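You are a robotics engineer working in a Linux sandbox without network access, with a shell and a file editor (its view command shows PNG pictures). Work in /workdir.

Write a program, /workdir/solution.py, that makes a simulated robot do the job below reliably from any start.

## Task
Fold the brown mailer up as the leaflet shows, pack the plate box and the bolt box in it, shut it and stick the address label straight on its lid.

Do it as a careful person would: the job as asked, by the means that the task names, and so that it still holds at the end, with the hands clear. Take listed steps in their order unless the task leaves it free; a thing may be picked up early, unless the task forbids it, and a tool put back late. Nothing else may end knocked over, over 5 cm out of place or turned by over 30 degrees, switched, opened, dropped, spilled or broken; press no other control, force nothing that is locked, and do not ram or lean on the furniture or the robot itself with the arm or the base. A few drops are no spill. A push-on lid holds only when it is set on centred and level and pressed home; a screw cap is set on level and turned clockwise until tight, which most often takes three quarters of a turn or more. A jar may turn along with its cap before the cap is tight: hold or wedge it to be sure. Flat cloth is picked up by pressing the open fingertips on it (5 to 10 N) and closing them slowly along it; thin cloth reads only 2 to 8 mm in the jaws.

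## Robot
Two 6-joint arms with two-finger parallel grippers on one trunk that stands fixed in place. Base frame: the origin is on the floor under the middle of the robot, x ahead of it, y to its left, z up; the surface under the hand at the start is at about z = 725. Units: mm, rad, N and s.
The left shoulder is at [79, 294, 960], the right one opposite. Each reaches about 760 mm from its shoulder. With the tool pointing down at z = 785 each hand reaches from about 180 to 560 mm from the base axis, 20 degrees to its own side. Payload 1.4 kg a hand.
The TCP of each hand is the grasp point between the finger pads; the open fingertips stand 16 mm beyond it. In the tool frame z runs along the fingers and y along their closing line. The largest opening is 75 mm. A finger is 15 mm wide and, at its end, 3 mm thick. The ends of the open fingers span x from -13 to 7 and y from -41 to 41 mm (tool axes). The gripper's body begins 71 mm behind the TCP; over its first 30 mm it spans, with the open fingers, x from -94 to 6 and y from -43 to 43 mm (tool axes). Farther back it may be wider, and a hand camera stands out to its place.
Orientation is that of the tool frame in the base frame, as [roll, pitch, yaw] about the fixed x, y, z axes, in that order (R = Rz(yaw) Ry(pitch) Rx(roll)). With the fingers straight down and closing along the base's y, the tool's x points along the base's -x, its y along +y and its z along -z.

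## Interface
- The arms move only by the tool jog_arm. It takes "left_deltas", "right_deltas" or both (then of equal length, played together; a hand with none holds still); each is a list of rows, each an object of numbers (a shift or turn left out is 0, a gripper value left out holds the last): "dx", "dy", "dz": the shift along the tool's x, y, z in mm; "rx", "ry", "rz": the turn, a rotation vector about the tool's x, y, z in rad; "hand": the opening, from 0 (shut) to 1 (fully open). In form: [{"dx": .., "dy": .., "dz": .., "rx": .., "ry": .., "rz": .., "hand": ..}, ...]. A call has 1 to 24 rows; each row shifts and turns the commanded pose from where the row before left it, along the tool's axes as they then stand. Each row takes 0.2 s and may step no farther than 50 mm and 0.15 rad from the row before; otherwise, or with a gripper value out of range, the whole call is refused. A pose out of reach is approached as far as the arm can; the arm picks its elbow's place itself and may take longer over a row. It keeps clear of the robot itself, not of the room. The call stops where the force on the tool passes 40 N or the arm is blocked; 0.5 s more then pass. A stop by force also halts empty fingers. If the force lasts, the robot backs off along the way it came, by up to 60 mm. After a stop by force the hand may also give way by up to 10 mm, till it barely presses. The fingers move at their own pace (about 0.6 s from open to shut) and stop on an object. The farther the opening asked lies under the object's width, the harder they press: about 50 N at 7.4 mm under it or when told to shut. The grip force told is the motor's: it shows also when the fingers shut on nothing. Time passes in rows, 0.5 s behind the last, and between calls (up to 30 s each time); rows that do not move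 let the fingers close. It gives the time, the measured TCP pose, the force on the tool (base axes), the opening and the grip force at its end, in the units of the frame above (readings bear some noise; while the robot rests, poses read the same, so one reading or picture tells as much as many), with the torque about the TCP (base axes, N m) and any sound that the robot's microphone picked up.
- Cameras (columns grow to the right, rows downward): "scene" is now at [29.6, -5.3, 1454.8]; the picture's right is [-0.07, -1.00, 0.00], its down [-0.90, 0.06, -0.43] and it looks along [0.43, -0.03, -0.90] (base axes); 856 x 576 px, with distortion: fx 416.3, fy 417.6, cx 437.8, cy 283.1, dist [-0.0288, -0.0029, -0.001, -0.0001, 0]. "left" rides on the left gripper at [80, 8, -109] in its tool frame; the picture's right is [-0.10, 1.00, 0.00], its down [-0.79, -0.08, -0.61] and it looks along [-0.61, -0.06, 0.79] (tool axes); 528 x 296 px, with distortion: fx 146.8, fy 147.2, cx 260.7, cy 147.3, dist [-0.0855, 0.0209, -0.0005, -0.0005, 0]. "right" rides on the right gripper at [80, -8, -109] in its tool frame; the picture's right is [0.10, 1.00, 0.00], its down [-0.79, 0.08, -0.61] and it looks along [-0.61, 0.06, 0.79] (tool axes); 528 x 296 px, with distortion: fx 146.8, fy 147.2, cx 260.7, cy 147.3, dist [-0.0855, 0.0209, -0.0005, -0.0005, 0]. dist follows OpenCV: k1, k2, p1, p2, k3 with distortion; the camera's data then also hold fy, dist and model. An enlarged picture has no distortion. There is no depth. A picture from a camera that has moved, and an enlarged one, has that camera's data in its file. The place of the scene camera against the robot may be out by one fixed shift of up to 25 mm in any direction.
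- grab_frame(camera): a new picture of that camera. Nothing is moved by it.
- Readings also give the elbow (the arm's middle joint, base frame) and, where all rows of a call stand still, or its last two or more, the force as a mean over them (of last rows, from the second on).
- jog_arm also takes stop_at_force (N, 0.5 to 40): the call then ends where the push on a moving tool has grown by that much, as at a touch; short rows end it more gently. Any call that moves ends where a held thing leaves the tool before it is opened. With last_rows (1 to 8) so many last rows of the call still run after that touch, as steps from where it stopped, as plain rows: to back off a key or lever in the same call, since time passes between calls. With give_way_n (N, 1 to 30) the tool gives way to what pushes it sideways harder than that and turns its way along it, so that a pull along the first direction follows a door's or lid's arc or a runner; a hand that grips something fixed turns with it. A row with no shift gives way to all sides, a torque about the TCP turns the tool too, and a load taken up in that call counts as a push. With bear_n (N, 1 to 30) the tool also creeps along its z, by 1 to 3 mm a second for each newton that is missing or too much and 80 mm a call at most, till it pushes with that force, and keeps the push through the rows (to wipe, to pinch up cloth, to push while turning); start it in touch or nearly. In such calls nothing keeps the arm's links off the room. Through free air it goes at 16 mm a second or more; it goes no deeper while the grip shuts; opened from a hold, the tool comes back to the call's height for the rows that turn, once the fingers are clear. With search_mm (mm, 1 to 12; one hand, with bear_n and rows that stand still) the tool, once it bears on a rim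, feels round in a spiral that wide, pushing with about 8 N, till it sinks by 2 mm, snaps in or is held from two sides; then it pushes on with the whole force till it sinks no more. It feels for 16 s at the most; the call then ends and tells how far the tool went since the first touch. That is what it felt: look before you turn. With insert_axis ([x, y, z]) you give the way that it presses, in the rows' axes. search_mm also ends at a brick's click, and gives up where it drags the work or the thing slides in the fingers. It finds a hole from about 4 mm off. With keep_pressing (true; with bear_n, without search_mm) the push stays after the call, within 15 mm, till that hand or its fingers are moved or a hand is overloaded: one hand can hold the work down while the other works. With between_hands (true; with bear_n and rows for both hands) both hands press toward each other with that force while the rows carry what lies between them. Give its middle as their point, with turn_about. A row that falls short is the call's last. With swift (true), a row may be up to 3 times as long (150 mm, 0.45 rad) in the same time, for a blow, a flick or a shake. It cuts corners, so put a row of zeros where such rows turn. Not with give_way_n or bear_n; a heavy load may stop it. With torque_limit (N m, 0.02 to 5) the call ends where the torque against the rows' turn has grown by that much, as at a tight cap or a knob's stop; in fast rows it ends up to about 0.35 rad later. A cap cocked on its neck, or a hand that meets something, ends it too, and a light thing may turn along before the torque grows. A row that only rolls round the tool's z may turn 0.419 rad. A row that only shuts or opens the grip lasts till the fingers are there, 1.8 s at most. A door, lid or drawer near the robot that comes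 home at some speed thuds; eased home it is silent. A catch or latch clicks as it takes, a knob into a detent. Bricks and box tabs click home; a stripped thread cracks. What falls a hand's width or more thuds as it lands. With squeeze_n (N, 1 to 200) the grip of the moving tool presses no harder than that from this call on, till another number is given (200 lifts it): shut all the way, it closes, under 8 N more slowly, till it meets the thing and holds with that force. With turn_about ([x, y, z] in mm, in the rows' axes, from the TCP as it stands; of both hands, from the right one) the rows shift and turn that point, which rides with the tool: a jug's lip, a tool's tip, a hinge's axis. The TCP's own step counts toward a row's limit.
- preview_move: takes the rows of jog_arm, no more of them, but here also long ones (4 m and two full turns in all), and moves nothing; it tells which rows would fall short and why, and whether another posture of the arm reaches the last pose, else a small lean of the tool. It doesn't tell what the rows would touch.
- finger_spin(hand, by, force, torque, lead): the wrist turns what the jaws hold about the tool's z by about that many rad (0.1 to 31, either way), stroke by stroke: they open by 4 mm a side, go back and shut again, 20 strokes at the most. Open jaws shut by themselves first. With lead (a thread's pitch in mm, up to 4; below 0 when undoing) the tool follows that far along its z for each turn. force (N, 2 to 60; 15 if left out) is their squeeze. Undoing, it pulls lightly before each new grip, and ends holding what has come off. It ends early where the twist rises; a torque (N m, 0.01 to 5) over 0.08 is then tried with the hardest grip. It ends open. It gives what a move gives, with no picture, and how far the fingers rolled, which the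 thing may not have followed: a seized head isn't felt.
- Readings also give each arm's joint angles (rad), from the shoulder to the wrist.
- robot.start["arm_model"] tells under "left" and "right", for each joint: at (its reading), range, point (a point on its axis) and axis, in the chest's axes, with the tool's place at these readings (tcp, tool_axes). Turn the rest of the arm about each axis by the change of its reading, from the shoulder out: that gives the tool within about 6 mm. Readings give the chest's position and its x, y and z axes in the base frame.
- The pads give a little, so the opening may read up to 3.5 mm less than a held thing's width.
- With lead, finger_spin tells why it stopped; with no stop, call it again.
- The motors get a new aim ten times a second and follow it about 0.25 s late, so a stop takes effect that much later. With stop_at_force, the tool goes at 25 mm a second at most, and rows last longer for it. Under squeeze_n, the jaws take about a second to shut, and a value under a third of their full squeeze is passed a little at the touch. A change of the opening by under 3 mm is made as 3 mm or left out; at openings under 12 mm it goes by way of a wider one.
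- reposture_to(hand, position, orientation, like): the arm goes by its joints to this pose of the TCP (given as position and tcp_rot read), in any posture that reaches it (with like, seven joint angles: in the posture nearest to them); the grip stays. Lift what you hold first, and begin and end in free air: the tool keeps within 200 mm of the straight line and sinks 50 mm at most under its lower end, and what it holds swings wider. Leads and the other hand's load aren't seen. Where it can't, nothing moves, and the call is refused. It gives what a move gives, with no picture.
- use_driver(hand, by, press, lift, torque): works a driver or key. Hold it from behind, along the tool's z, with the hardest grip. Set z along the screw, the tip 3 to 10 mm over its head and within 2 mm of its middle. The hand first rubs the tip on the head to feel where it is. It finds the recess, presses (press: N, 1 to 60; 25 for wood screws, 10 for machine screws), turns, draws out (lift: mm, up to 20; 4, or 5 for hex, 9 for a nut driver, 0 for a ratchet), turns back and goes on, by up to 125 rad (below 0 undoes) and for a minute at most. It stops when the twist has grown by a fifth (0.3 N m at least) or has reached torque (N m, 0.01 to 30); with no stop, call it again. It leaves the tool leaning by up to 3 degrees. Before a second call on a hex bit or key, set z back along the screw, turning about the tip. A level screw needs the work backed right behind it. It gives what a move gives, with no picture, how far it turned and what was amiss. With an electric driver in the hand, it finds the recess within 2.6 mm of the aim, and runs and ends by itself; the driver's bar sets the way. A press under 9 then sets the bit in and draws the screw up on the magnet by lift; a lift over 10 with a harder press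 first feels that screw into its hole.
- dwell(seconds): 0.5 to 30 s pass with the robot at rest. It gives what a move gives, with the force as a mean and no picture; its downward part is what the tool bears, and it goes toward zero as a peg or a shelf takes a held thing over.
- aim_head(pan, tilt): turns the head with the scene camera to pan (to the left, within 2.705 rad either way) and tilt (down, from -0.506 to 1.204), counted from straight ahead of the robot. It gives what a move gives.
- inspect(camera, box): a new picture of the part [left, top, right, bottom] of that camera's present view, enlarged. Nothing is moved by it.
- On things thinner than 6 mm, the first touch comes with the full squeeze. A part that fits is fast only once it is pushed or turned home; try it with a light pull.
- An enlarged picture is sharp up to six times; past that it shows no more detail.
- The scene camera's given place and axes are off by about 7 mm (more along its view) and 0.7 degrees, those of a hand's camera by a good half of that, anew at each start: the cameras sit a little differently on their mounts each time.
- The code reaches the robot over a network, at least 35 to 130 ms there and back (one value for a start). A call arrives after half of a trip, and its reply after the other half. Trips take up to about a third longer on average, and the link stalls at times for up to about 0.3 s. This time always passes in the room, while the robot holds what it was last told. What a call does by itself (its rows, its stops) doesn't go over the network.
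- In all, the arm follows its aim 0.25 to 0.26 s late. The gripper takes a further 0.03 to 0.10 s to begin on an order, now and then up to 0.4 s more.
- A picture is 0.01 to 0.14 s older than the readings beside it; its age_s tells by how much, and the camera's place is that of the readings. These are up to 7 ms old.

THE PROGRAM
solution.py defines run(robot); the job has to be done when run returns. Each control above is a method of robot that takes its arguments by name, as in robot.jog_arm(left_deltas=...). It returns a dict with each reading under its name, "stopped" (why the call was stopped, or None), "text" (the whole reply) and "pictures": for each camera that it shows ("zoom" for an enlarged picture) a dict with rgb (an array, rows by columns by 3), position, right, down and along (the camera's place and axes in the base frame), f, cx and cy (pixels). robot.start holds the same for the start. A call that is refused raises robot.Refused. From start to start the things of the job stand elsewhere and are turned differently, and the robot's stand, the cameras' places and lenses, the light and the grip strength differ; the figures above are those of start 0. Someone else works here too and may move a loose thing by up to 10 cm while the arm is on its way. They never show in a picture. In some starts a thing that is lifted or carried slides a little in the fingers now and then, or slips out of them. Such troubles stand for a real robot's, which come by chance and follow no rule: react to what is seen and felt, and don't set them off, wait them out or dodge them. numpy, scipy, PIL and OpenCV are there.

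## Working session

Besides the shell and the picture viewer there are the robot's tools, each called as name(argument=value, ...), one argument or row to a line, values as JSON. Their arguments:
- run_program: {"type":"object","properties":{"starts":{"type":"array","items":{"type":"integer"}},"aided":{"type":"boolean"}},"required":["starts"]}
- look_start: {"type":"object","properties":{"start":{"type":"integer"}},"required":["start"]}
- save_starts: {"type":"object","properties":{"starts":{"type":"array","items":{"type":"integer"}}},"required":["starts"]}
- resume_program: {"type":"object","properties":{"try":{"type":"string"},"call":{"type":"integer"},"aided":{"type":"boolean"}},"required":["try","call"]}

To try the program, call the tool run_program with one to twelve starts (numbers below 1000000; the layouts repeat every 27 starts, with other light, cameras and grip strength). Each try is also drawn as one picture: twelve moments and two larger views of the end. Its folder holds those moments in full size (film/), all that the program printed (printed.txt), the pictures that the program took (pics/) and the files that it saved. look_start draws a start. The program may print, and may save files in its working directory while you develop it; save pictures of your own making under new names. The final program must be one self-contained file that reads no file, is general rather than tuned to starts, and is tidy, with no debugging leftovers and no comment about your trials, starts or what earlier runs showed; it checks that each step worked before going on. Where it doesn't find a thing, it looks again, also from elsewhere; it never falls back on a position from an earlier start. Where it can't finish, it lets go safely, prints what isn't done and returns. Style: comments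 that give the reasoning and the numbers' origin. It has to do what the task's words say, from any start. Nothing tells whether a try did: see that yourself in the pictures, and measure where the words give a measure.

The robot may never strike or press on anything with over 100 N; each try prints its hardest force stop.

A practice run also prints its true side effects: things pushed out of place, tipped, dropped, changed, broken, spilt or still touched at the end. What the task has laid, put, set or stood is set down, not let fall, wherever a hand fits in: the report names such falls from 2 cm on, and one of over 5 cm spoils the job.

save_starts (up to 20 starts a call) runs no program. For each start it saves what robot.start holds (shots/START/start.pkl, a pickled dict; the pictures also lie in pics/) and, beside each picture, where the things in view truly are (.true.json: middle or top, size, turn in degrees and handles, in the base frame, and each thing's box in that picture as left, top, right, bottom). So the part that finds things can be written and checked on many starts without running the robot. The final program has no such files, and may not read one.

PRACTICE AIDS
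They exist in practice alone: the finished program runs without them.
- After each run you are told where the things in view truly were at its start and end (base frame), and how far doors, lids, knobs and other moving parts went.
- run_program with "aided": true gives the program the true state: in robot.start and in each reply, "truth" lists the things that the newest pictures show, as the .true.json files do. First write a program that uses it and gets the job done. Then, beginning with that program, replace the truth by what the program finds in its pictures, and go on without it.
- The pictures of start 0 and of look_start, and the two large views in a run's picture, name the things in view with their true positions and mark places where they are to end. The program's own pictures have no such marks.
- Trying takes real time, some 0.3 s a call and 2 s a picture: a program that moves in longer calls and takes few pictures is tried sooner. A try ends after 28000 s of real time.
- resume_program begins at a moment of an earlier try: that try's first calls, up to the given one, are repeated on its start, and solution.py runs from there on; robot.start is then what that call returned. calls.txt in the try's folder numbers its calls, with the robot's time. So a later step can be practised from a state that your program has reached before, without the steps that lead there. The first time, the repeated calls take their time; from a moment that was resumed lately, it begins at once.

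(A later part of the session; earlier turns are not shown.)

run_program(
  starts=[192,193,200,165,166],
  aided=true,
)

```text
start 192: the program ran to its end; ended at 3852 s after 1911 calls; force stops 0; side effects: none; picture: runs/146_start192/film.png
truly, at the start (base frame, mm): brown mailer middle [317.0, -15.0, 726.0], turned 141.0 degrees; plate box middle [342.0, 360.0, 735.0], turned -168.0 degrees; brown mailer inside top [314.0, -18.0, 728.0], turned 141.0 degrees; bolt box middle [545.0, 196.0, 734.0], turned 18.0 degrees; address label middle [314.0, -396.0, 800.0], turned -114.0 degrees; brown mailer back wall middle [258.0, -87.0, 726.0], turned to -0.0 degrees (shut 90.0, open 0.0); brown mailer left back ear middle [362.0, -169.0, 726.0], turned to 0.0 degrees (shut 90.0, open 0.0); brown mailer left outer wall middle [426.0, -103.0, 726.0], turned to 0.0 degrees (shut 90.0, open 0.0); brown mailer lid middle [200.0, -158.0, 726.0], turned to -0.0 degrees (shut 90.0, open 0.0); brown mailer left wall top middle [453.0, -125.0, 726.0], turned to 0.0 degrees (shut 90.0, open 0.0); brown mailer left lid wing middle [293.0, -234.0, 726.0], turned to 0.0 degrees (shut 90.0, open 0.0); brown mailer front wall middle [375.0, 57.0, 726.0], turned to 0.0 degrees (shut 90.0, open 0.0); brown mailer right front ear middle [272.0, 140.0, 726.0], turned to -0.0 degrees (shut 90.0, open 0.0); brown mailer left inner wall middle [479.0, -147.0, 726.0], turned to 0.0 degrees (shut 90.0, open 0.0); brown mailer left front ear middle [477.0, -27.0, 726.0], turned to -0.0 degrees (shut 90.0, open 0.0); brown mailer right back ear middle [156.0, -2.0, 726.0], turned to 0.0 degrees (shut 90.0, open 0.0)
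truly, at the end (base frame, mm): brown mailer middle [443.0, 43.0, 726.0], turned -71.0 degrees; address label middle [439.0, 35.0, 789.0], turned -68.0 degrees; label feeder middle [356.0, -414.0, 762.0], turned -114.0 degrees; brown mailer left wall top middle [408.0, 142.0, 790.0], turned to 89.0 degrees (shut 90.0, open 0.0); brown mailer left outer wall middle [407.0, 146.0, 758.0], turned to 89.6 degrees (shut 90.0, open 0.0); brown mailer left front ear middle [376.0, 131.0, 757.0], turned to 89.5 degrees (shut 90.0, open 0.0); brown mailer left inner wall middle [409.0, 139.0, 759.0], turned to 90.4 degrees (shut 90.0, open 0.0); brown mailer left lid wing middle [411.0, 135.0, 764.0], turned to 89.1 degrees (shut 90.0, open 0.0); brown mailer right front ear middle [444.0, -68.0, 757.0], turned to 89.5 degrees (shut 90.0, open 0.0); brown mailer lid middle [443.0, 43.0, 787.0], turned to 91.0 degrees (shut 90.0, open 0.0); brown mailer right wall top middle [477.0, -56.0, 790.0], turned to 85.0 degrees (shut 90.0, open 0.0); leaflet middle [705.0, -355.0, 858.0], turned -85.0 degrees; brown mailer front wall middle [384.0, 23.0, 758.0], turned to 89.2 degrees (shut 90.0, open 0.0); brown mailer right outer wall middle [478.0, -60.0, 758.0], turned to 89.6 degrees (shut 90.0, open 0.0); brown mailer tuck flap middle [387.0, 24.0, 757.0], turned to 88.6 degrees (shut 90.0, open 0.0); brown mailer right inner wall middle [476.0, -53.0, 759.0], turned to 94.3 degrees (shut 90.0, open 0.0)
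truly, parts that move: brown mailer back wall turns from 90 (shut) to 0 (open) degrees: -0 at the start, -0 to 91.2 on the way, 91.2 at the end; brown mailer left back ear turns from 90 (shut) to 0 (open) degrees: 0 at the start, -3.4 to 158.9 on the way, 89.6 at the end; brown mailer left outer wall turns from 90 (shut) to 0 (open) degrees: 0 at the start, -0.1 to 92.7 on the way, 89.6 at the end; brown mailer lid turns from 90 (shut) to 0 (open) degrees: -0 at the start, -40.3 to 91.2 on the way, 91 at the end; brown mailer left wall top turns from 90 (shut) to 0 (open) degrees: 0 at the start, -0.1 to 90.6 on the way, 89 at the end; brown mailer left lid wing turns from 90 (shut) to 0 (open) degrees: 0 at the start, -11.1 to 145.8 on the way, 89.1 at the end; brown mailer front wall turns from 90 (shut) to 0 (open) degrees: 0 at the start, 0 to 134.7 on the way, 89.2 at the end; brown mailer right front ear turns from 90 (shut) to 0 (open) degrees: -0 at the start, -1.3 to 161 on the way, 89.5 at the end
Backing out at 1196 s: there is no room
Backing out at 1654 s: there is no room
Backing out at 2110 s: there is no room
Backing out at 2528 s: there is no room
Backing out at 3176 s: the box is not between the fingers
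Backing out at 3223 s: the box is not between the fingers
Backing out at 3273 s: the box is not between the fingers
Backing out at 3308 s: the box is not between the fingers

start 193: the program ran to its end; ended at 4416 s after 2529 calls; force stops 2, the hardest at 40 N; side effects: none; picture: runs/146_start193/film.png
truly, at the start (base frame, mm): brown mailer middle [526.0, 241.0, 726.0], turned 155.0 degrees; plate box middle [444.0, 441.0, 735.0], turned 16.0 degrees; brown mailer inside top [524.0, 237.0, 728.0], turned 155.0 degrees; bolt box middle [502.0, 601.0, 734.0], turned 44.0 degrees; address label middle [359.0, -178.0, 800.0], turned -62.0 degrees; brown mailer right lid wing middle [337.0, 125.0, 726.0], turned to 0.0 degrees (shut 90.0, open 0.0); brown mailer tuck flap middle [409.0, -5.0, 726.0], turned to -0.0 degrees (shut 90.0, open 0.0); brown mailer right inner wall middle [337.0, 330.0, 726.0], turned to 0.0 degrees (shut 90.0, open 0.0); brown mailer lid middle [447.0, 74.0, 726.0], turned to -0.0 degrees (shut 90.0, open 0.0); brown mailer right wall top middle [368.0, 316.0, 726.0], turned to 0.0 degrees (shut 90.0, open 0.0); brown mailer right back ear middle [367.0, 214.0, 726.0], turned to 0.0 degrees (shut 90.0, open 0.0); brown mailer right outer wall middle [399.0, 301.0, 726.0], turned to 0.0 degrees (shut 90.0, open 0.0); label feeder middle [399.0, -157.0, 762.0], turned -62.0 degrees; brown mailer right front ear middle [446.0, 380.0, 726.0], turned to -0.0 degrees (shut 90.0, open 0.0); brown mailer back wall middle [486.0, 156.0, 726.0], turned to -0.0 degrees (shut 90.0, open 0.0); brown mailer left lid wing middle [555.0, 21.0, 726.0], turned to 0.0 degrees (shut 90.0, open 0.0)
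truly, at the end (base frame, mm): brown mailer middle [367.0, 85.0, 726.0], turned -117.0 degrees; plate box middle [445.0, 443.0, 735.0], turned 16.0 degrees; brown mailer inside top [371.0, 84.0, 728.0], turned -117.0 degrees; bolt box middle [502.0, 601.0, 734.0], turned 44.0 degrees; address label middle [359.0, -179.0, 800.0], turned -62.0 degrees; brown mailer left inner wall middle [434.0, 218.0, 809.0], turned to 55.1 degrees (shut 90.0, open 0.0); brown mailer left front ear middle [379.0, 203.0, 762.0], turned to 78.7 degrees (shut 90.0, open 0.0); brown mailer left wall top middle [436.0, 222.0, 776.0], turned to -0.5 degrees (shut 90.0, open 0.0); brown mailer left outer wall middle [425.0, 201.0, 750.0], turned to 48.1 degrees (shut 90.0, open 0.0); label feeder middle [399.0, -157.0, 762.0], turned -62.0 degrees; brown mailer left lid wing middle [500.0, 152.0, 846.0], turned to 19.0 degrees (shut 90.0, open 0.0); brown mailer front wall middle [306.0, 116.0, 757.0], turned to 76.9 degrees (shut 90.0, open 0.0); brown mailer left back ear middle [462.0, 163.0, 765.0], turned to 74.9 degrees (shut 90.0, open 0.0); brown mailer right lid wing middle [398.0, -65.0, 845.0], turned to 0.8 degrees (shut 90.0, open 0.0); brown mailer right inner wall middle [273.0, -100.0, 735.0], turned to 15.4 degrees (shut 90.0, open 0.0); brown mailer tuck flap middle [465.0, 36.0, 930.0], turned to -0.8 degrees (shut 90.0, open 0.0)
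truly, parts that move: brown mailer right lid wing turns from 90 (shut) to 0 (open) degrees: 0 at the start, -11.2 to 25.5 on the way, 0.8 at the end; brown mailer tuck flap turns from 90 (shut) to 0 (open) degrees: -0 at the start, -1.3 to 0.1 on the way, -0.8 at the end; brown mailer right inner wall turns from 90 (shut) to 0 (open) degrees: 0 at the start, 0 to 42.2 on the way, 15.4 at the end; brown mailer lid turns from 90 (shut) to 0 (open) degrees: -0 at the start, -0.2 to 19.9 on the way, 14.6 at the end; brown mailer right wall top turns from 90 (shut) to 0 (open) degrees: 0 at the start, -0.2 to 1.4 on the way, 0 at the end; brown mailer right back ear turns from 90 (shut) to 0 (open) degrees: 0 at the start, -1.5 to 1.2 on the way, 0.7 at the end; brown mailer right outer wall turns from 90 (shut) to 0 (open) degrees: 0 at the start, 0 to 2.1 on the way, 0.1 at the end; brown mailer right front ear turns from 90 (shut) to 0 (open) degrees: -0 at the start, -14.4 to 0.9 on the way, -0.8 at the end
Backing out at 1694 s: the side wall is not between the fingers
Backing out at 2075 s: the tabs do not click
Backing out at 3010 s: the tabs do not click
Backing out at 3714 s: the tabs do not click
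Backing out at 4375 s: the tabs do not click

start 200: the program ran to its end; ended at 1781 s after 890 calls; force stops 0; side effects: none; picture: runs/146_start200/film.png
truly, at the start (base frame, mm): brown mailer middle [406.0, 119.0, 726.0], turned -75.0 degrees; plate box middle [456.0, 459.0, 735.0], turned -160.0 degrees; brown mailer inside top [410.0, 120.0, 728.0], turned -75.0 degrees; bolt box middle [605.0, 386.0, 734.0], turned 93.0 degrees; address label middle [534.0, -109.0, 800.0], turned -114.0 degrees; brown mailer right front ear middle [350.0, -32.0, 726.0], turned to -0.0 degrees (shut 90.0, open 0.0); brown mailer front wall middle [316.0, 96.0, 726.0], turned to 0.0 degrees (shut 90.0, open 0.0); brown mailer left inner wall middle [353.0, 321.0, 726.0], turned to 0.0 degrees (shut 90.0, open 0.0); brown mailer left wall top middle [362.0, 288.0, 726.0], turned to 0.0 degrees (shut 90.0, open 0.0); brown mailer left front ear middle [284.0, 224.0, 726.0], turned to -0.0 degrees (shut 90.0, open 0.0); brown mailer left outer wall middle [370.0, 255.0, 726.0], turned to 0.0 degrees (shut 90.0, open 0.0); brown mailer right outer wall middle [441.0, -16.0, 726.0], turned to 0.0 degrees (shut 90.0, open 0.0); brown mailer right wall top middle [450.0, -50.0, 726.0], turned to 0.0 degrees (shut 90.0, open 0.0); brown mailer right inner wall middle [458.0, -83.0, 726.0], turned to 0.0 degrees (shut 90.0, open 0.0); brown mailer left back ear middle [461.0, 270.0, 726.0], turned to 0.0 degrees (shut 90.0, open 0.0); brown mailer right back ear middle [528.0, 14.0, 726.0], turned to 0.0 degrees (shut 90.0, open 0.0)
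truly, at the end (base frame, mm): brown mailer middle [409.0, 54.0, 726.0], turned -100.0 degrees; plate box middle [456.0, 459.0, 735.0], turned -160.0 degrees; brown mailer inside top [413.0, 53.0, 728.0], turned -100.0 degrees; bolt box middle [605.0, 386.0, 734.0], turned 93.0 degrees; address label middle [534.0, -109.0, 800.0], turned -114.0 degrees; brown mailer left lid wing middle [488.0, 162.0, 851.0], turned to 15.5 degrees (shut 90.0, open 0.0); brown mailer left wall top middle [427.0, 158.0, 790.0], turned to 83.8 degrees (shut 90.0, open 0.0); brown mailer left front ear middle [392.0, 164.0, 758.0], turned to 89.5 degrees (shut 90.0, open 0.0); brown mailer right inner wall middle [375.0, -136.0, 773.0], turned to 34.8 degrees (shut 90.0, open 0.0); brown mailer left outer wall middle [428.0, 161.0, 758.0], turned to 89.6 degrees (shut 90.0, open 0.0); brown mailer left inner wall middle [426.0, 154.0, 759.0], turned to 95.5 degrees (shut 90.0, open 0.0); brown mailer left back ear middle [461.0, 152.0, 757.0], turned to 89.5 degrees (shut 90.0, open 0.0); brown mailer right wall top middle [379.0, -115.0, 747.0], turned to 1.1 degrees (shut 90.0, open 0.0); brown mailer right lid wing middle [447.0, -74.0, 851.0], turned to 12.4 degrees (shut 90.0, open 0.0); brown mailer front wall middle [347.0, 65.0, 758.0], turned to 87.9 degrees (shut 90.0, open 0.0); brown mailer tuck flap middle [475.0, 42.0, 937.0], turned to 0.0 degrees (shut 90.0, open 0.0)
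truly, parts that move: brown mailer right front ear turns from 90 (shut) to 0 (open) degrees: -0 at the start, -0 to 156.7 on the way, 91.1 at the end; brown mailer front wall turns from 90 (shut) to 0 (open) degrees: 0 at the start, 0 to 130.8 on the way, 87.9 at the end; brown mailer left inner wall turns from 90 (shut) to 0 (open) degrees: 0 at the start, 0 to 122.8 on the way, 95.5 at the end; brown mailer left wall top turns from 90 (shut) to 0 (open) degrees: 0 at the start, -0.1 to 93.4 on the way, 83.8 at the end; brown mailer left front ear turns from 90 (shut) to 0 (open) degrees: -0 at the start, -0 to 158.6 on the way, 89.5 at the end; brown mailer left outer wall turns from 90 (shut) to 0 (open) degrees: 0 at the start, 0 to 93.8 on the way, 89.6 at the end; brown mailer right outer wall turns from 90 (shut) to 0 (open) degrees: 0 at the start, -1.6 to 44.3 on the way, 24.7 at the end; brown mailer right wall top turns from 90 (shut) to 0 (open) degrees: 0 at the start, -0.2 to 14 on the way, 1.1 at the end
Backing out at 952 s: there is no room
Backing out at 1580 s: the finger is held back
Backing out at 1623 s: the finger is held back
Backing out at 1666 s: the finger is held back
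Backing out at 1709 s: the finger is held back
Backing out at 1763 s: the finger is held back

start 165: the program ran to its end; ended at 2307 s after 1135 calls; force stops 1, the hardest at 40 N; side effects: none; picture: runs/146_start165/film.png
truly, at the start (base frame, mm): brown mailer middle [317.0, -15.0, 726.0], turned 141.0 degrees; plate box middle [342.0, 360.0, 735.0], turned -168.0 degrees; brown mailer inside top [314.0, -18.0, 728.0], turned 141.0 degrees; bolt box middle [545.0, 196.0, 734.0], turned 18.0 degrees; address label middle [314.0, -396.0, 800.0], turned -114.0 degrees; brown mailer back wall middle [258.0, -87.0, 726.0], turned to -0.0 degrees (shut 90.0, open 0.0); brown mailer left back ear middle [362.0, -169.0, 726.0], turned to 0.0 degrees (shut 90.0, open 0.0); brown mailer right front ear middle [272.0, 140.0, 726.0], turned to -0.0 degrees (shut 90.0, open 0.0); brown mailer left outer wall middle [426.0, -103.0, 726.0], turned to 0.0 degrees (shut 90.0, open 0.0); brown mailer front wall middle [375.0, 57.0, 726.0], turned to 0.0 degrees (shut 90.0, open 0.0); brown mailer lid middle [200.0, -158.0, 726.0], turned to -0.0 degrees (shut 90.0, open 0.0); brown mailer left wall top middle [453.0, -125.0, 726.0], turned to 0.0 degrees (shut 90.0, open 0.0); brown mailer left lid wing middle [293.0, -234.0, 726.0], turned to 0.0 degrees (shut 90.0, open 0.0); brown mailer left inner wall middle [479.0, -147.0, 726.0], turned to 0.0 degrees (shut 90.0, open 0.0); brown mailer left front ear middle [477.0, -27.0, 726.0], turned to -0.0 degrees (shut 90.0, open 0.0); brown mailer right outer wall middle [208.0, 74.0, 726.0], turned to 0.0 degrees (shut 90.0, open 0.0)
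truly, at the end (base frame, mm): brown mailer middle [440.0, 42.0, 726.0], turned -72.0 degrees; address label middle [434.0, 38.0, 789.0], turned -75.0 degrees; label feeder middle [356.0, -414.0, 762.0], turned -114.0 degrees; brown mailer left wall top middle [407.0, 142.0, 790.0], turned to 89.0 degrees (shut 90.0, open 0.0); brown mailer left outer wall middle [406.0, 145.0, 758.0], turned to 89.6 degrees (shut 90.0, open 0.0); brown mailer left front ear middle [375.0, 131.0, 757.0], turned to 89.5 degrees (shut 90.0, open 0.0); brown mailer left inner wall middle [408.0, 138.0, 759.0], turned to 90.3 degrees (shut 90.0, open 0.0); brown mailer left lid wing middle [410.0, 135.0, 764.0], turned to 89.1 degrees (shut 90.0, open 0.0); brown mailer right front ear middle [440.0, -69.0, 757.0], turned to 89.5 degrees (shut 90.0, open 0.0); brown mailer lid middle [440.0, 42.0, 787.0], turned to 91.0 degrees (shut 90.0, open 0.0); brown mailer right wall top middle [473.0, -58.0, 789.0], turned to 92.2 degrees (shut 90.0, open 0.0); leaflet middle [709.0, -378.0, 858.0], turned -84.0 degrees; brown mailer right outer wall middle [474.0, -61.0, 758.0], turned to 89.6 degrees (shut 90.0, open 0.0); brown mailer front wall middle [381.0, 23.0, 758.0], turned to 89.2 degrees (shut 90.0, open 0.0); brown mailer tuck flap middle [384.0, 24.0, 757.0], turned to 88.6 degrees (shut 90.0, open 0.0); brown mailer right inner wall middle [472.0, -54.0, 758.0], turned to 87.1 degrees (shut 90.0, open 0.0)
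truly, parts that move: brown mailer back wall turns from 90 (shut) to 0 (open) degrees: -0 at the start, -0 to 91.2 on the way, 91.2 at the end; brown mailer left back ear turns from 90 (shut) to 0 (open) degrees: 0 at the start, -4.3 to 154.9 on the way, 89.6 at the end; brown mailer right front ear turns from 90 (shut) to 0 (open) degrees: -0 at the start, -7.3 to 163.2 on the way, 89.5 at the end; brown mailer left outer wall turns from 90 (shut) to 0 (open) degrees: 0 at the start, -0.9 to 93.1 on the way, 89.6 at the end; brown mailer front wall turns from 90 (shut) to 0 (open) degrees: 0 at the start, 0 to 133.3 on the way, 89.2 at the end; brown mailer lid turns from 90 (shut) to 0 (open) degrees: -0 at the start, -40.2 to 91.1 on the way, 91 at the end; brown mailer left wall top turns from 90 (shut) to 0 (open) degrees: 0 at the start, -0.1 to 91.5 on the way, 89 at the end; brown mailer left lid wing turns from 90 (shut) to 0 (open) degrees: 0 at the start, -10.3 to 145.1 on the way, 89.1 at the end

start 166: the program ran to its end; ended at 2146 s after 1078 calls; force stops 1, the hardest at 40 N; side effects: none; picture: runs/146_start166/film.png
truly, at the start (base frame, mm): brown mailer middle [526.0, 241.0, 726.0], turned 155.0 degrees; plate box middle [444.0, 441.0, 735.0], turned 16.0 degrees; brown mailer inside top [524.0, 237.0, 728.0], turned 155.0 degrees; bolt box middle [502.0, 601.0, 734.0], turned 44.0 degrees; address label middle [359.0, -178.0, 800.0], turned -62.0 degrees; brown mailer right inner wall middle [337.0, 330.0, 726.0], turned to 0.0 degrees (shut 90.0, open 0.0); brown mailer right wall top middle [368.0, 316.0, 726.0], turned to 0.0 degrees (shut 90.0, open 0.0); brown mailer right outer wall middle [399.0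, 301.0, 726.0], turned to 0.0 degrees (shut 90.0, open 0.0); brown mailer right front ear middle [446.0, 380.0, 726.0], turned to -0.0 degrees (shut 90.0, open 0.0); brown mailer right back ear middle [367.0, 214.0, 726.0], turned to 0.0 degrees (shut 90.0, open 0.0); brown mailer right lid wing middle [337.0, 125.0, 726.0], turned to 0.0 degrees (shut 90.0, open 0.0); brown mailer tuck flap middle [409.0, -5.0, 726.0], turned to -0.0 degrees (shut 90.0, open 0.0); brown mailer lid middle [447.0, 74.0, 726.0], turned to -0.0 degrees (shut 90.0, open 0.0); label feeder middle [399.0, -157.0, 762.0], turned -62.0 degrees; brown mailer front wall middle [566.0, 324.0, 726.0], turned to 0.0 degrees (shut 90.0, open 0.0); brown mailer back wall middle [486.0, 156.0, 726.0], turned to -0.0 degrees (shut 90.0, open 0.0)
truly, at the end (base frame, mm): brown mailer middle [471.0, 138.0, 726.0], turned -67.0 degrees; address label middle [467.0, 133.0, 789.0], turned -69.0 degrees; brown mailer left wall top middle [430.0, 235.0, 790.0], turned to 88.8 degrees (shut 90.0, open 0.0); brown mailer left front ear middle [398.0, 222.0, 757.0], turned to 89.5 degrees (shut 90.0, open 0.0); brown mailer left outer wall middle [429.0, 238.0, 758.0], turned to 89.6 degrees (shut 90.0, open 0.0); brown mailer left lid wing middle [433.0, 228.0, 764.0], turned to 89.1 degrees (shut 90.0, open 0.0); brown mailer left inner wall middle [431.0, 232.0, 759.0], turned to 90.5 degrees (shut 90.0, open 0.0); label feeder middle [399.0, -157.0, 762.0], turned -62.0 degrees; brown mailer lid middle [471.0, 139.0, 787.0], turned to 91.0 degrees (shut 90.0, open 0.0); brown mailer front wall middle [414.0, 114.0, 758.0], turned to 89.2 degrees (shut 90.0, open 0.0); brown mailer tuck flap middle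 [416.0, 116.0, 757.0], turned to 88.6 degrees (shut 90.0, open 0.0); brown mailer back wall middle [527.0, 162.0, 758.0], turned to 91.2 degrees (shut 90.0, open 0.0)
truly, parts that move: brown mailer right inner wall turns from 90 (shut) to 0 (open) degrees: 0 at the start, 0 to 110.5 on the way, 89.1 at the end; brown mailer right wall top turns from 90 (shut) to 0 (open) degrees: 0 at the start, -0.2 to 98.2 on the way, 90.3 at the end; brown mailer right outer wall turns from 90 (shut) to 0 (open) degrees: 0 at the start, -0.1 to 90.5 on the way, 89.6 at the end; brown mailer right front ear turns from 90 (shut) to 0 (open) degrees: -0 at the start, -8.7 to 155.7 on the way, 89.5 at the end; brown mailer right back ear turns from 90 (shut) to 0 (open) degrees: 0 at the start, -3.8 to 159.9 on the way, 89.6 at the end; brown mailer right lid wing turns from 90 (shut) to 0 (open) degrees: 0 at the start, -1.7 to 146.5 on the way, 89.1 at the end; brown mailer tuck flap turns from 90 (shut) to 0 (open) degrees: -0 at the start, -9.1 to 124.2 on the way, 88.6 at the end; brown mailer lid turns from 90 (shut) to 0 (open) degrees: -0 at the start, -36.5 to 91.5 on the way, 91 at the end
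```

```bash
cd /workdir; ./S 146 | cut -c1-900; cat V; cat runs/146_start200/marks.txt | tr '\n' ';'; echo; grep -n "" runs/146_start200/verbose.txt | sed -n '/right side roll/,$p' | head -60 | cut -c1-220
```

```text
146_start165 | R:1287s back wall has sunk ; SNAP 25 2306s done: Lwing=89 front=89 lid=91 tuck=89 | [440.0, 42.0, 726.0] yaw -72 tilt 0 | addre [ 2 -7 63] -3.0 t2 ; END real 3947s cpu 254s sim 2306s calls 1135
146_start166 | SNAP 24 2144s done: Lwing=89 back=91 front=89 lid=91 tuck=89 | [471.0, 138.0, 726.0] yaw -67 tilt 0 | addre [ 3 -6 63] -2.0 t2 ; END real 3805s cpu 229s sim 2144s calls 1078
146_start192 | R:682s back wall stand ; B@682s:there is no room ; R:1196s back wall stand ; B@1196s:there is no room ; R:1654s back wall stand ; B@1654s:there is no room ; R:2110s back wall stand ; B@2110s:there is no room ; R:2528s back wall stand ; B@3129s:the box is not between the fingers ; R:3183s plate box packed ; B@3183s:the box is not between the fingers ; R:3230s plate box packed ; B@3230s:the box is not between the fingers ; R:3280s plate box packed ; B@3280s:the box is not between the fingers ; R:3316s plate box packed ; SNAP 34 3851s done: Lwing=89 front=89 lid=91 tuck=89 | [443.0, 43.0, 726.0] yaw -71 tilt 0 | addre [ 6 -6 63] 3.0 t2 ; END real 5772s cpu 406s sim 3851s calls 1911
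146_start193 | R:1017s back wall stand ; R:1183s back wall stand ; R:1482s left wing is in the wa ; R:1500s left wing is in the wa ; R:1540s back wall has sunk ; B@1583s:the side wall is not between the fingers ; R:1716s left side wall locked ; R:1749s left wing is in the wa ; R:1767s left wing is in the wa ; R:1802s back wall has sunk ; B@1847s:the tabs do not click ; R:2096s left side wall locked ; R:2128s left wing is in the wa ; R:2146s left wing is in the wa ; B@2190s:the tabs do not click ; R:3031s left side wall locked ; R:3096s back wall has sunk ; B@3141s:the tabs do not click ; R:3736s left side wall locked ; R:3797s back wall has sunk ; B@3837s:the tabs do not click ; CRASH GiveUp('the left side wall is not locked') run:3031 persist:2701 <lambda>:3030 fold_side:2777 ensure:2685 ; SNAP 43 4414s crash: Lbe=75 Lfe=79 Linner=55 Louter=48 Lwing=19 Rinner=15 front=77 | [367.0, 85.0,
146_start200 | B@420s:there is no room ; R:952s back wall stand ; B@1567s:the finger is held back ; R:1597s right side wall locked ; B@1597s:the finger is held back ; R:1639s right side wall locked ; B@1639s:the finger is held back ; R:1681s right side wall locked ; B@1681s:the finger is held back ; R:1725s right side wall locked ; B@1725s:the finger is held back ; CRASH GiveUp('the right side wall is not locked') run:3031 persist:2701 <lambda>:3030 fold_side:2777 ensure:2685 ; SNAP 20 1779s crash: Lwing=16 Rinner=35 Rwing=12 front=88 | [409.0, 54.0, 726.0] yaw -100 tilt 0 | plate [-407 -24 9] -60.0 t0 | bolt [-361 135 8] 13.0 t0 | addre [139 151 74] -14.0 t0 ; END real 2689s cpu 207s sim 1779s calls 890
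#!/bin/bash
# ./V run 'start regex' lines : compact verbose log from a match on
cd /workdir; d=runs/$1; [ -d $d ] || d=$(ls -d runs/$1* | head -1)
grep -v travel $d/verbose.txt | sed -E 's/ r e\[[^]]*\] F(\[[^]]*\]) w62[^ ]*/ r\1/; s/ l e\[[^]]*\] F(\[[^]]*\]) w62[^ ]*/ l\1/; s/^([0-9]+)s ([a-z_]+):[0-9]+/\1 \2/; s/\(the readings are from after the stop\); the commanded pose is now the measured one//; s/; the commanded pose is now the measured one//' | awk -v p="$2" '$0~p{f=1} f' | grep -vE "${X:-^\$}" | cut -c1-${W:-150} | head -${3:-40}
left_side_come_off_the 74;right_side_come_off_th 135;front_wall_stand 158;back_wall_stand 236;left_side_wall_locked 582;left_back_ear_folded_i 586;left_front_ear_folded_ 603;back_wall_has_sunk 614;front_wall_has_sunk 624;left_side_roll 634;right_side_wall_locked 726;right_back_ear_folded_ 733;right_front_ear_folded 745;right_wing_is_in_the_w 757;right_side_roll 767;right_side_roll 785;right_side_roll 809;right_side_roll 833;right_side_roll 858;
912:== 1567s right side roll
913: arranged [426 4] -104 worth [21]
914: travel right attempt 0 lack 0 ends [-209 -10] [ -9 -125]
915:1572s travel:1595 l e[1 2 -0] F[-0 -1 5] w9/29 r e[3 1 2] F[-0 0 2] w0/38 
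916: look share 0.76 moved [0 -0] 0.0
917: true/seen | err [-1 -1] 0.2
918:1575s roll_side:2091 l e[1 2 -0] F[0 0 3] w9/29 r e[5 -0 -0] F[2 -1 0] w0/38 
919:1577s track:1908 l e[1 2 -0] F[-2 1 5] w9/29 r e[-1 2 4] F[1 -0 -0] w0/38 | Rinner=37 Router=24 Rtop=11
920:1579s track:1908 l e[2 2 -1] F[-2 -0 4] w9/29 r e[3 2 3] F[4 -2 2] w37/0 | Rinner=43 Router=44 Rtop=13
921:1580s track:1908 l e[-13 4 -1] F[-6 0 3] w9/31 r e[25 12 -13] F[9 0 -1] w75/0 | Rinner=65 Rwing=17 Router=37 M[438 22 729]-102
922: BLOCKED the right side wall is not locked: the finger is held back
923:1581s recover:2636 r e[4 3 -1] F[3 -0 -2] w75/0 | Rinner=66 Rwing=15
924:1584s recover:2636 l e[-3 1 2] F[-1 -1 0] w9/30 
925:1587s recover:2646 r e[4 -2 -5] F[-1 0 -1] w75/0 | Ltop=90 Rinner=44 Router=32 Rtop=4 M[429 17 750]-105
926:1589s recover:2646 l e[-3 -3 -6] F[0 -1 -2] w23/0 | Linner=90 Rinner=39 Router=26 M[421 34 751]-100
927: travel right attempt 0 lack 0 ends [ -7 -155] [-209 -10]
928:1592s travel:1595 r e[-1 0 -2] F[-0 0 -1] w75/0 | M[424 39 726]-98
929: travel left attempt 0 lack 0 ends [ -3 -194] [-206 -10]
930:1596s travel:1595 l e[0 -2 -6] F[-0 0 -1] w23/0 | Rinner=34 Router=16 Rtop=1
931: reset left
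932:1597s travel:1600 l e[0 -2 -3] F[0 0 0] w23/0 
933: look share 0.86 moved [-31 -14] 5.4
934: true/seen Rfe=91/90 Rinner=34/45! Router=16/16 Rtop=1/-9! Rwing=15/16 | err [-4 -1] -0.4
935:== 1597s right side wall locked RETRY
936:== 1597s right side roll
937: arranged [420 38] -98 worth [26]
938: travel right attempt 0 lack 0 ends [-209 -10] [-19 -130]
939:1605s travel:1595 r e[2 1 2] F[1 1 2] w75/0 
940: travel left attempt 12 lack 0 ends [-205 -10] [ 1 -201]
941:1610s travel:1595 l e[0 2 3] F[0 1 -0] w32/0 
942: approach 0.82
943:1611s hold_wall:1765 l e[1 0 3] F[-0 -0 0] w32/0 
944:1614s hold_wall:1766 l e[0 -1 1] F[-1 -0 0] w9/34 
945:1617s hold_wall:1770 l e[2 -4 -5] F[0 2 9] w9/34 
946: look share 0.91 moved [-0 -1] 0.1
947: true/seen Rinner=34/45! Rtop=1/-9! | err [-4 0] -0.3
948:1619s roll_side:2091 l e[2 -4 -4] F[0 2 11] w9/34 r e[1 -2 2] F[0 -2 0] w75/0 
949:1621s track:1908 l e[2 -4 -4] F[0 1 11] w9/34 r e[-3 -6 2] F[0 -1 -2] w75/0 
950:1622s track:1908 l e[2 -4 -4] F[0 -1 12] w9/34 r e[1 -7 -5] F[1 -0 -2] w75/0 | Router=19
951:1623s track:1908 l e[1 -4 -5] F[-1 -1 12] w9/33 r e[14 -3 -14] F[4 -1 2] w75/0 | Rwing=13 Router=32 Rtop=2
952: BLOCKED the right side wall is not locked: the finger is held back
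953:1624s recover:2636 r e[2 1 -0] F[0 -2 -0] w75/0 
954:1627s recover:2636 l e[-3 4 5] F[-1 -0 0] w9/34 
955:1630s recover:2646 r e[3 -4 -5] F[-0 2 -2] w75/0 | Ltop=88 Router=24 M[418 43 737]-101
956:1632s recover:2646 l e[-2 -2 -4] F[-1 -1 -1] w23/0 | M[414 43 737]-100
957: travel right attempt 0 lack 0 ends [ -8 -182] [-209 -10]
958:1636s travel:1595 r e[-1 1 -4] F[0 -0 -1] w75/0 | M[416 44 726]-99
959: travel left attempt 0 lack 0 ends [-10 -172] [-206 -10]
960:1639s travel:1595 l e[-0 -1 -4] F[0 1 0] w23/0 | Router=18
961: look share 0.86 moved [-5 -8] -0.8
962: true/seen Rinner=35/48! Rtop=1/-10! | err [-4 -0] -0.1
963:== 1639s right side wall locked RETRY
964:== 1639s right side roll
965: arranged [412 44] -99 worth [25]
966: travel right attempt 0 lack 0 ends [-209 -10] [-18 -112]
967:1647s travel:1595 r e[2 2 1] F[0 1 2] w75/0 
968: travel left attempt 12 lack 0 ends [-205 -10] [ 1 -188]
969:1652s travel:1595 l e[-1 0 3] F[-1 -1 0] w32/0 
970: approach 0.83
971:1653s hold_wall:1765 l e[0 2 3] F[-0 -1 0] w32/0 
```

```bash
cd /workdir; for s in 165 166; do echo "--- $s"; grep -n "" runs/146_start$s/verbose.txt | sed -n '/right side roll/,$p' | grep -v travel | head -18 | cut -c1-220; done; echo "--- 200 left";  grep -n "" runs/146_start200/verbose.txt | sed -n '/left side roll/,$p' | grep -v travel | head -30 | cut -c1-220
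```

```text
--- 165
902:== 1579s right side roll
903: arranged [413 36] 263 worth [21]
906: look share 0.77 moved [0 0] -0.0
907: true/seen | err [3 3] -0.0
908:1589s roll_side:2091 l e[3 1 -1] F[-1 -2 15] w9/32 r e[5 2 -1] F[2 -1 2] w0/35 
909:1591s track:1908 l e[3 1 -0] F[-1 -3 17] w9/32 r e[-2 2 2] F[2 0 1] w0/35 | Rinner=36 Router=24 Rtop=10
910:1593s track:1908 l e[3 1 -0] F[-2 -3 15] w9/32 r e[-4 -0 4] F[1 0 0] w37/0 | Router=55
911:1595s track:1908 l e[3 1 -0] F[-1 -3 15] w9/33 r e[-1 -4 -0] F[1 -2 2] w75/0 | Rinner=29 Router=85 Rtop=7
912:1596s track:1908 l e[3 1 -0] F[-2 -4 16] w9/33 r e[ 3 -5 -10] F[2 0 2] w75/0 | Rinner=43 Router=90 Rtop=16
913:1597s track:1908 l e[3 1 -1] F[-1 -3 16] w9/33 r e[5 -5 -7] F[0 0 3] w75/0 | Rtop=33
914:1599s roll_side:2101 l e[3 1 -1] F[-1 -3 15] w9/33 r e[4 -7 -8] F[2 0 3] w56/0 | Rinner=46 Rtop=47
915:1599s roll_side:2101 l e[3 1 -1] F[-1 -3 15] w9/32 r e[ 5 -8 -11] F[-0 0 3] w56/0 
916:1600s roll_side:2101 l e[3 1 -1] F[-2 -2 17] w9/33 r e[ 7 -10 -14] F[-1 0 2] w56/1 
917:1601s roll_side:2101 l e[3 1 -1] F[0 -1 15] w9/33 r e[5 -9 -9] F[1 -0 3] w53/0 | Rtop=52
918:1603s roll_side:2101 l e[3 1 -1] F[-2 -2 15] w9/33 r e[5 -9 -9] F[1 -0 2] w48/0 | Rtop=60
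919:1604s roll_side:2101 l e[3 1 -1] F[-2 -1 14] w9/33 r e[4 -8 -8] F[-0 -1 3] w43/0 | Rinner=48 Rtop=67
920:1605s roll_side:2101 l e[3 1 -1] F[-1 -2 16] w9/33 r e[4 -7 -6] F[1 -1 2] w36/1 | Rinner=51 Rtop=75
921:1607s roll_side:2111 l e[3 1 -1] F[-1 -2 16] w9/33 r e[2 -0 7] F[3 -4 4] w19/12 | Rbe=91 Rfe=92 Rinner=64 Rtop=96 M[411 33 726]-97
--- 166
749:== 1416s right side roll
750: arrange from [396 218] 273 worth [-65] to [390 267] -77 worth 13
751: route cost 8 space 29
752:1425s drag:1883 l e[3 4 1] F[2 1 1] w9/36 | M[388 255 727]-79
753:1426s drag:1887 l e[2 4 2] F[1 1 2] w9/36 | M[385 259 727]-78
754:1427s drag:1887 l e[1 4 2] F[1 1 1] w9/36 
755:1428s drag:1888 l e[1 -2 1] F[-0 -4 12] w9/36 
756: look share 0.88 moved [2 -3] -0.8
757: true/seen | err [1 4] 0.5
758: arranged [387 264] 282 worth [9]
761: look share 0.87 moved [0 0] -0.0
762: true/seen | err [1 4] 0.5
763:1436s roll_side:2091 l e[1 -2 1] F[1 -1 8] w9/36 r e[6 1 1] F[2 -0 1] w0/45 
764:1438s track:1908 l e[1 -2 0] F[-2 -2 12] w9/36 r e[1 1 1] F[3 -1 -1] w0/45 | Rinner=36 Router=20 Rtop=11
765:1440s track:1908 l e[2 -2 0] F[-1 -3 13] w9/36 r e[-4 -1 9] F[1 1 0] w37/0 | Rinner=32 Router=56 Rtop=9
766:1441s track:1908 l e[1 -1 0] F[1 -2 13] w9/37 r e[0 -4 0] F[2 -2 1] w75/0 | Rinner=27 Router=85 Rtop=7
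767:1442s track:1908 l e[1 -2 0] F[0 -5 13] w9/37 r e[ 3 -6 -10] F[2 -0 2] w75/0 | Rinner=41 Router=90 Rtop=18
768:1444s track:1908 l e[0 -1 0] F[0 -4 13] w9/37 r e[6 -5 -7] F[3 -2 3] w75/0 | Rtop=35
--- 200 left
784:== 1336s left side roll
785: arranged [424 88] -93 worth [23]
788: holder right score 18 at [88 0 3] z [-2 0 -10] x [10 -0 -2]
791: reset right
793: approach 0.90
794:1353s stand:1658 r e[2 -2 -2] F[-0 0 8] w62/0 
795:1355s stand:1658 r e[0 -2 -2] F[2 1 19] w62/0 
796: look share 0.87 moved [-0 -0] -0.0
797: true/seen | err [-3 1] 0.2
798:1358s roll_side:2091 l e[-2 -1 -3] F[-1 1 -1] w0/42 r e[0 -1 -1] F[0 0 18] w62/0 
799:1360s track:1908 l e[3 -0 1] F[-3 2 -1] w0/42 r e[-1 -2 -1] F[1 0 19] w62/0 | Linner=36 Louter=24 Ltop=10
800:1361s track:1908 l e[4 -0 1] F[-2 2 0] w38/0 r e[-1 -2 -1] F[-0 0 19] w62/0 | Linner=34 Louter=56
801:1363s track:1908 l e[4 -3 -2] F[-2 0 2] w75/0 r e[-1 -2 -1] F[0 0 19] w62/0 | Linner=32 Louter=85 Ltop=8
802:1364s track:1908 l e[0 -4 -7] F[-2 1 1] w75/0 r e[-1 -1 -1] F[-0 1 20] w62/0 | Lbe=105 Lfe=106 Linner=38 Louter=94 Ltop=12
803:1365s track:1908 l e[-3 -1 -6] F[-1 1 2] w75/0 r e[1 -1 -1] F[-0 2 19] w62/0 | Lfe=108 Linner=46 Ltop=25
804:1366s roll_side:2101 l e[-3 -5 -5] F[-1 1 3] w56/0 r e[0 -2 -1] F[1 -0 18] w62/0 | Linner=52 Ltop=32
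805:1367s roll_side:2101 l e[-1 -7 -9] F[-1 1 1] w56/0 r e[0 -1 -1] F[-0 -0 19] w62/0 
806:1368s roll_side:2101 l e[ 0 -10 -9] F[1 -0 2] w52/0 r e[0 -1 -1] F[1 -1 17] w62/0 | Lfe=106 Linner=59 Ltop=36
807:1369s roll_side:2101 l e[ 1 -10 -10] F[0 0 1] w52/0 r e[0 -1 -1] F[1 0 18] w62/0 
808:1370s roll_side:2101 l e[3 -9 -8] F[0 -1 2] w48/1 r e[0 -1 -1] F[0 0 18] w62/0 | Lbe=99 Lfe=100 Linner=66
809:1371s roll_side:2101 l e[4 -9 -6] F[-0 -1 3] w43/1 r e[0 -1 -1] F[-0 -1 19] w62/0 | Lbe=95 Lfe=94 Linner=74 Louter=91 Ltop=39
810:1372s roll_side:2101 l e[5 -7 -4] F[0 -3 3] w39/0 r e[0 -1 -1] F[0 1 19] w62/0 | Linner=86
811:1374s roll_side:2111 l e[9 2 10] F[-1 -6 8] w27/49 r e[0 -1 -1] F[0 1 18] w62/0 | Lbe=89 Lfe=90 Linner=110 Louter=89 Ltop=33 M[431 88 726]-95
812:1376s latch_side:2135 l e[3 -1 0] F[-2 -2 8] w27/31 r e[0 -1 -1] F[-1 0 18] w62/0 
813:1377s latch_side:2138 l e[7 0 0] F[-1 -3 11] w28/12 r e[0 -1 -1] F[-0 0 18] w62/0 
814:1378s latch_side:2138 l e[7 -1 -1] F[1 -0 12] w28/11 r e[0 -1 -1] F[-0 -1 19] w62/0 | back=78 Lbe=91 Linner=112 Ltop=35
815:1380s latch_side:2138 l e[7 -1 -2] F[0 -0 12] w27/8 r e[0 -1 -1] F[0 0 18] w62/0 
816:1381s latch_side:2146 l e[6 -0 -2] F[1 -1 15] w25/12 r e[0 -1 -2] F[-0 -0 19] w62/0 | Linner=114 Ltop=38
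817:1382s latch_side:2146 l e[7 -0 -2] F[0 -3 18] w24/17 r e[0 -1 -2] F[0 -0 20] w62/0 | Ltop=41
818:1383s latch_side:2146 l e[10 0 -2] F[-0 -5 18] w24/21 r e[0 -1 -2] F[-1 1 19] w62/0 | back=80 Ltop=45
```

```bash
cd /workdir; X='look share|approach|holder|reset|pusher' W=190 ./V 146_start200 'right wing is in' 22; echo ======; grep -h -E "^==|true/seen" runs/146_start200/log.txt | sed -n '/back wall stand/,/left side roll/p' | cut -c1-170 | head -40
```

```text
== 1542s right wing is in the w
1551 push_flap l e[1 2 -0] F[0 0 4] w9/30 r e[-0 -1 4] F[0 -0 -1] w0/38 
1553 track l e[1 2 -1] F[-1 0 3] w9/30 r e[-0 -1 2] F[1 -2 1] w0/38 | lid=-3 Rwing=7
1554 track l e[1 2 -1] F[-1 -0 5] w9/30 r e[-2 -1 3] F[2 -2 -0] w0/38 | lid=-5 Rwing=4
1560 push_flap l e[1 2 -0] F[-1 0 4] w9/29 r e[2 -2 -3] F[-0 0 -0] w0/38 | lid=-1 Rwing=12 M[427 5 730]-104
 true/seen | err [-1 -1] 0.2
== 1567s right side roll
 arranged [426 4] -104 worth [21]
 true/seen | err [-1 -1] 0.2
1575 roll_side l e[1 2 -0] F[0 0 3] w9/29 r e[5 -0 -0] F[2 -1 0] w0/38 
1577 track l e[1 2 -0] F[-2 1 5] w9/29 r e[-1 2 4] F[1 -0 -0] w0/38 | Rinner=37 Router=24 Rtop=11
1579 track l e[2 2 -1] F[-2 -0 4] w9/29 r e[3 2 3] F[4 -2 2] w37/0 | Rinner=43 Router=44 Rtop=13
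1580 track l e[-13 4 -1] F[-6 0 3] w9/31 r e[25 12 -13] F[9 0 -1] w75/0 | Rinner=65 Rwing=17 Router=37 M[438 22 729]-102
 BLOCKED the right side wall is not locked: the finger is held back
1581 recover r e[4 3 -1] F[3 -0 -2] w75/0 | Rinner=66 Rwing=15
1584 recover l e[-3 1 2] F[-1 -1 0] w9/30 
1587 recover r e[4 -2 -5] F[-1 0 -1] w75/0 | Ltop=90 Rinner=44 Router=32 Rtop=4 M[429 17 750]-105
1589 recover l e[-3 -3 -6] F[0 -1 -2] w23/0 | Linner=90 Rinner=39 Router=26 M[421 34 751]-100
 true/seen Rfe=91/90 Rinner=34/45! Router=16/16 Rtop=1/-9! Rwing=15/16 | err [-4 -1] -0.4
== 1597s right side wall locked RETRY
== 1597s right side roll
 arranged [420 38] -98 worth [26]
======
== 420s back wall stand
      true/seen Lwing=22/18 | err [-5. -0.] 0.5
      true/seen | err [-5.  1.] 0.5
      true/seen | err [-4. -0.] -0.1
      true/seen | err [-4.  0.] 0.4
      true/seen | err [-5.  1.] 0.4
      true/seen | err [-4.  0.] 0.1
      true/seen | err [-4.  1.] 0.2
      true/seen | err [-5.  1.] 0.4
      true/seen | err [-4.  0.] -0.1
      true/seen | err [-4.  1.] 0.6
      true/seen | err [-4.  1.] -0.2
      true/seen | err [-5.  1.] 0.1
      true/seen | err [-4.  0.] -0.1
      true/seen | err [-4.  0.] -0.1
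== 952s back wall stand RETRY
      true/seen | err [-4.  0.] 0.1
      true/seen Lwing=33/29 | err [-4.  1.] 0.1
      true/seen | err [-4.  0.] 0.6
      true/seen Lwing=9/10 | err [-4. -0.] 0.1
== 1221s left side wall locked
== 1221s left back ear folded i
      true/seen back=66/67 Lbe=90/90 Rwing=19/20 | err [-3. -0.] 0.1
== 1266s left front ear folded 
      true/seen front=70/70 Lfe=93/93 | err [-4.  1.] 0.5
== 1293s back wall has sunk
      true/seen back=76/76 | err [-3.  1.] 0.6
== 1313s front wall has sunk
      true/seen front=77/77 | err [-3.  0.] 0.2
== 1336s left side roll
```

```bash
cd /workdir; grep -h -E "^==|true/seen|arrang|BLOCK|holder" runs/146_start192/log.txt | sed -n '/back wall stand/,/left side wall/p' | cut -c1-170 | head -70
```

```text
== 555s back wall stand
   arrange from [422. -16.] 280 worth [-180.  -80. -290.] to [335. -40.] -74 worth 26
      true/seen | err [2. 1.] -0.2
   arranged [342. -36.] 284 worth [  -8.   24. -214.]
   holder right score 13 at [73.  0.  3.] z [-4.  0. -9.] x [-9.  0.  4.]
      true/seen | err [2. 1.] -0.2
      true/seen | err [2. 0.] -0.2
== 682s back wall stand RETRY
   arranged [342. -37.] 284 worth [ -10.   24. -216.]
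   holder right score 13 at [73.  0.  3.] z [-4.  0. -9.] x [-9.  0.  4.]
      true/seen | err [2. 1.] -0.2
   arrange from [342. -36.] 284 worth [-186.] to [425.  40.] -93 worth 5
      true/seen front=79/77 | err [2. 0.] -0.5
   arrange from [422.  34.] 267 worth [-1.] to [425.  40.] -93 worth 5
      true/seen | err [2. 0.] 0.1
   arrange from [434.  44.] 267 worth [-34.] to [425.  40.] -93 worth 5
      true/seen | err [ 2. -0.] -0.6
   arrange from [442.  47.] 266 worth [-89.] to [425.  40.] -93 worth 5
      true/seen | err [ 3. -0.] -0.5
   arrange from [444.  48.] 267 worth [-108.] to [425.  40.] -93 worth 5
      true/seen | err [2. 0.] -0.4
   arrange from [441.  49.] 266 worth [-118.] to [425.  40.] -93 worth 5
      true/seen | err [2. 0.] -0.5
   arrange from [442.  47.] 267 worth [-90.] to [425.  40.] -93 worth 5
      true/seen | err [2. 0.] -0.6
   arrange from [441.  46.] 265 worth [-102.] to [425.  40.] -93 worth 5
      true/seen | err [2. 1.] -0.5
   arrange from [435.  47.] 267 worth [-39.] to [425.  40.] -93 worth 5
      true/seen | err [2. 1.] -0.6
   arrange from [443.  49.] 266 worth [-110.] to [425.  40.] -93 worth 5
      true/seen | err [ 3. -0.] -0.8
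   arrange from [445.  48.] 266 worth [-116.] to [425.  40.] -93 worth 5
      true/seen | err [3. 0.] -0.6
   arrange from [431.  43.] 266 worth [-31.] to [425.  40.] -93 worth 5
      true/seen | err [3. 0.] 0.2
   arranged [436.  47.] 266 worth [-31.]
   BLOCKED the back wall does not stand: there is no room
      true/seen | err [3. 1.] 0.2
== 1196s back wall stand RETRY
   arrange from [436.  48.] 266 worth [-26.] to [455.  40.] -90 worth -1
      true/seen | err [ 3. -0.] 0.1
   arrange from [465.  44.] 270 worth [-58.] to [455.  40.] -90 worth -1
      true/seen | err [3. 0.] -0.0
   arrange from [461.  44.] 269 worth [-73.] to [455.  40.] -90 worth -1
      true/seen | err [ 3. -0.] 0.0
   arrange from [460.  43.] 269 worth [-64.] to [455.  40.] -90 worth -1
      true/seen | err [ 2. -0.] -0.3
   arrange from [461.  45.] 269 worth [-87.] to [455.  40.] -90 worth -1
      true/seen | err [3. 0.] 0.0
   arrange from [459.  42.] 269 worth [-58.] to [455.  40.] -90 worth -1
      true/seen | err [2. 0.] -0.1
   arrange from [458.  42.] 269 worth [-59.] to [455.  40.] -90 worth -1
      true/seen | err [ 3. -0.] 0.2
   arrange from [459.  41.] 269 worth [-48.] to [455.  40.] -90 worth -1
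      true/seen | err [ 2. -0.] -0.2
   arrange from [459.  43.] 270 worth [-33.] to [455.  40.] -90 worth -1
      true/seen | err [3. 0.] -0.5
   arrange from [459.  41.] 270 worth [-37.] to [455.  40.] -90 worth -1
      true/seen | err [2. 0.] -0.1
   arrange from [458.  43.] 269 worth [-61.] to [455.  40.] -90 worth -1
      true/seen | err [3. 0.] 0.1
   arrange from [458.  41.] 269 worth [-44.] to [455.  40.] -90 worth -1
      true/seen | err [ 3. -0.] 0.1
   arranged [460.  44.] 269 worth [-44.]
   BLOCKED the back wall does not stand: there is no room
      true/seen | err [3. 0.] 0.1
== 1654s back wall stand RETRY
   arrange from [460.  44.] 269 worth [-66.] to [470.  40.] -87 worth 0
      true/seen | err [3. 0.] -0.2
   arrange from [479.  43.] 273 worth [-40.] to [470.  40.] -87 worth 0
```

```bash
cd /workdir; grep -h -E "^==|true/seen|arrang|BLOCK|holder" runs/146_start193/log.txt | sed -n '/back wall stand/,/1716s/p' | cut -c1-170 | head -70
```

```text
== 678s back wall stand
   arranged [484. 158.] 272 worth [  15.   15. -125.]
   holder right score -2 at [88. 10.  3.] z [-6.  0. -8.] x [ 8. -0. -6.]
      true/seen Lwing=23/19 | err [ 4. -1.] 0.2
   arrange from [484. 157.] 272 worth [-320.] to [470.  67.] -66 worth 17
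      true/seen Rinner=16/18 | err [ 4. -2.] -0.4
   arrange from [472.  78.] 292 worth [-24.] to [470.  67.] -66 worth 17
      true/seen | err [ 4. -1.] 0.2
   arrange from [474.  67.] 294 worth [11.] to [470.  67.] -66 worth 17
      true/seen | err [ 3. -2.] -0.6
   arrange from [473.  65.] 294 worth [9.] to [470.  67.] -66 worth 17
      true/seen | err [ 4. -1.] 0.2
   arranged [474.  64.] 294 worth [12.]
   holder right score 15 at [-1.  0.  3.] z [ 0.  6. -8.] x [-0. -8. -6.]
   holder right score -65 at [133. -19.   3.] z [-4.  0. -9.] x [-9.  0.  4.]
      true/seen back=52/61! Lwing=18/18 lid=17/4! | err [ 4. -0.] 0.3
== 1017s back wall stand RETRY
   arrange from [460.  56.] 300 worth [-320.] to [375. 180.] -71 worth 24
      true/seen back=47/57! lid=16/2! | err [ 5. -1.] -0.5
   arrange from [404. 151.] 293 worth [-68.] to [375. 180.] -71 worth 24
      true/seen lid=16/3! | err [ 5. -1.] -0.0
   arranged [380. 179.] 289 worth [19.]
   holder left score -5 at [ 44. -25.   3.] z [ 0.  4. -9.] x [-0. -9. -4.]
   holder left score -52 at [-160.    9.    3.] z [ 4.  0. -9.] x [9. 0. 4.]
      true/seen back=38/44 | err [ 4. -1.] 0.2
== 1183s back wall stand RETRY
   arrange from [380. 178.] 289 worth [12.] to [375. 180.] -71 worth 23
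      true/seen | err [ 4. -1.] 0.2
   arrange from [380. 179.] 289 worth [12.] to [375. 180.] -71 worth 23
      true/seen lid=15/6! | err [ 3. -1.] 0.1
   arranged [379. 179.] 289 worth [14.]
   holder left score -5 at [ 44. -25.   3.] z [ 0.  4. -9.] x [-0. -9. -4.]
   holder left score -50 at [-160.   -9.    3.] z [ 4.  0. -9.] x [9. 0. 4.]
      true/seen back=73/74 | err [ 4. -1.] -0.2
== 1334s left side wall locked
   arrange from [379. 186.] 286 worth [-92.] to [435. 127.] -69 worth 22
      true/seen back=69/71 | err [ 4. -1.] 0.3
   arranged [436. 123.] 290 worth [20.]
== 1388s left back ear folded i
   holder right score 12 at [118. -10.   3.] z [ -0.   0. -10.] x [-10.   0.   0.]
      true/seen back=65/66 Lbe=93/92 | err [ 5. -1.] 0.5
== 1428s left front ear folded 
      true/seen front=72/73 Lfe=91/91 | err [ 4. -1.] 0.3
== 1459s left wing is in the wa
      true/seen back=56/59 | err [ 4. -1.] 0.3
== 1482s left wing is in the wa RETRY
      true/seen | err [ 4. -1.] 0.3
== 1500s left wing is in the wa RETRY
      true/seen | err [ 4. -1.] 0.3
== 1518s back wall has sunk
      true/seen Rwing=-1/3 | err [ 4. -1.] 0.4
== 1540s back wall has sunk RETRY
      true/seen | err [ 4. -1.] -0.5
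== 1560s front wall has sunk
      true/seen front=79/79 | err [ 4. -1.] 0.2
== 1583s left side roll
   arranged [436. 123.] 290 worth [20.]
   holder right score 16 at [88.  0.  3.] z [-4.  0. -9.] x [ 9. -0. -4.]
      true/seen | err [ 4. -1.] 0.2
   BLOCKED the left side wall is not locked: the side wall is not between the fingers
      true/seen back=65/65 front=73/72 Lbe=84/86 Linner=60/73! Louter=54/55 Ltop=1/-13! | err [ 2. -1.] 0.2
== 1716s left side wall locked RETRY
```

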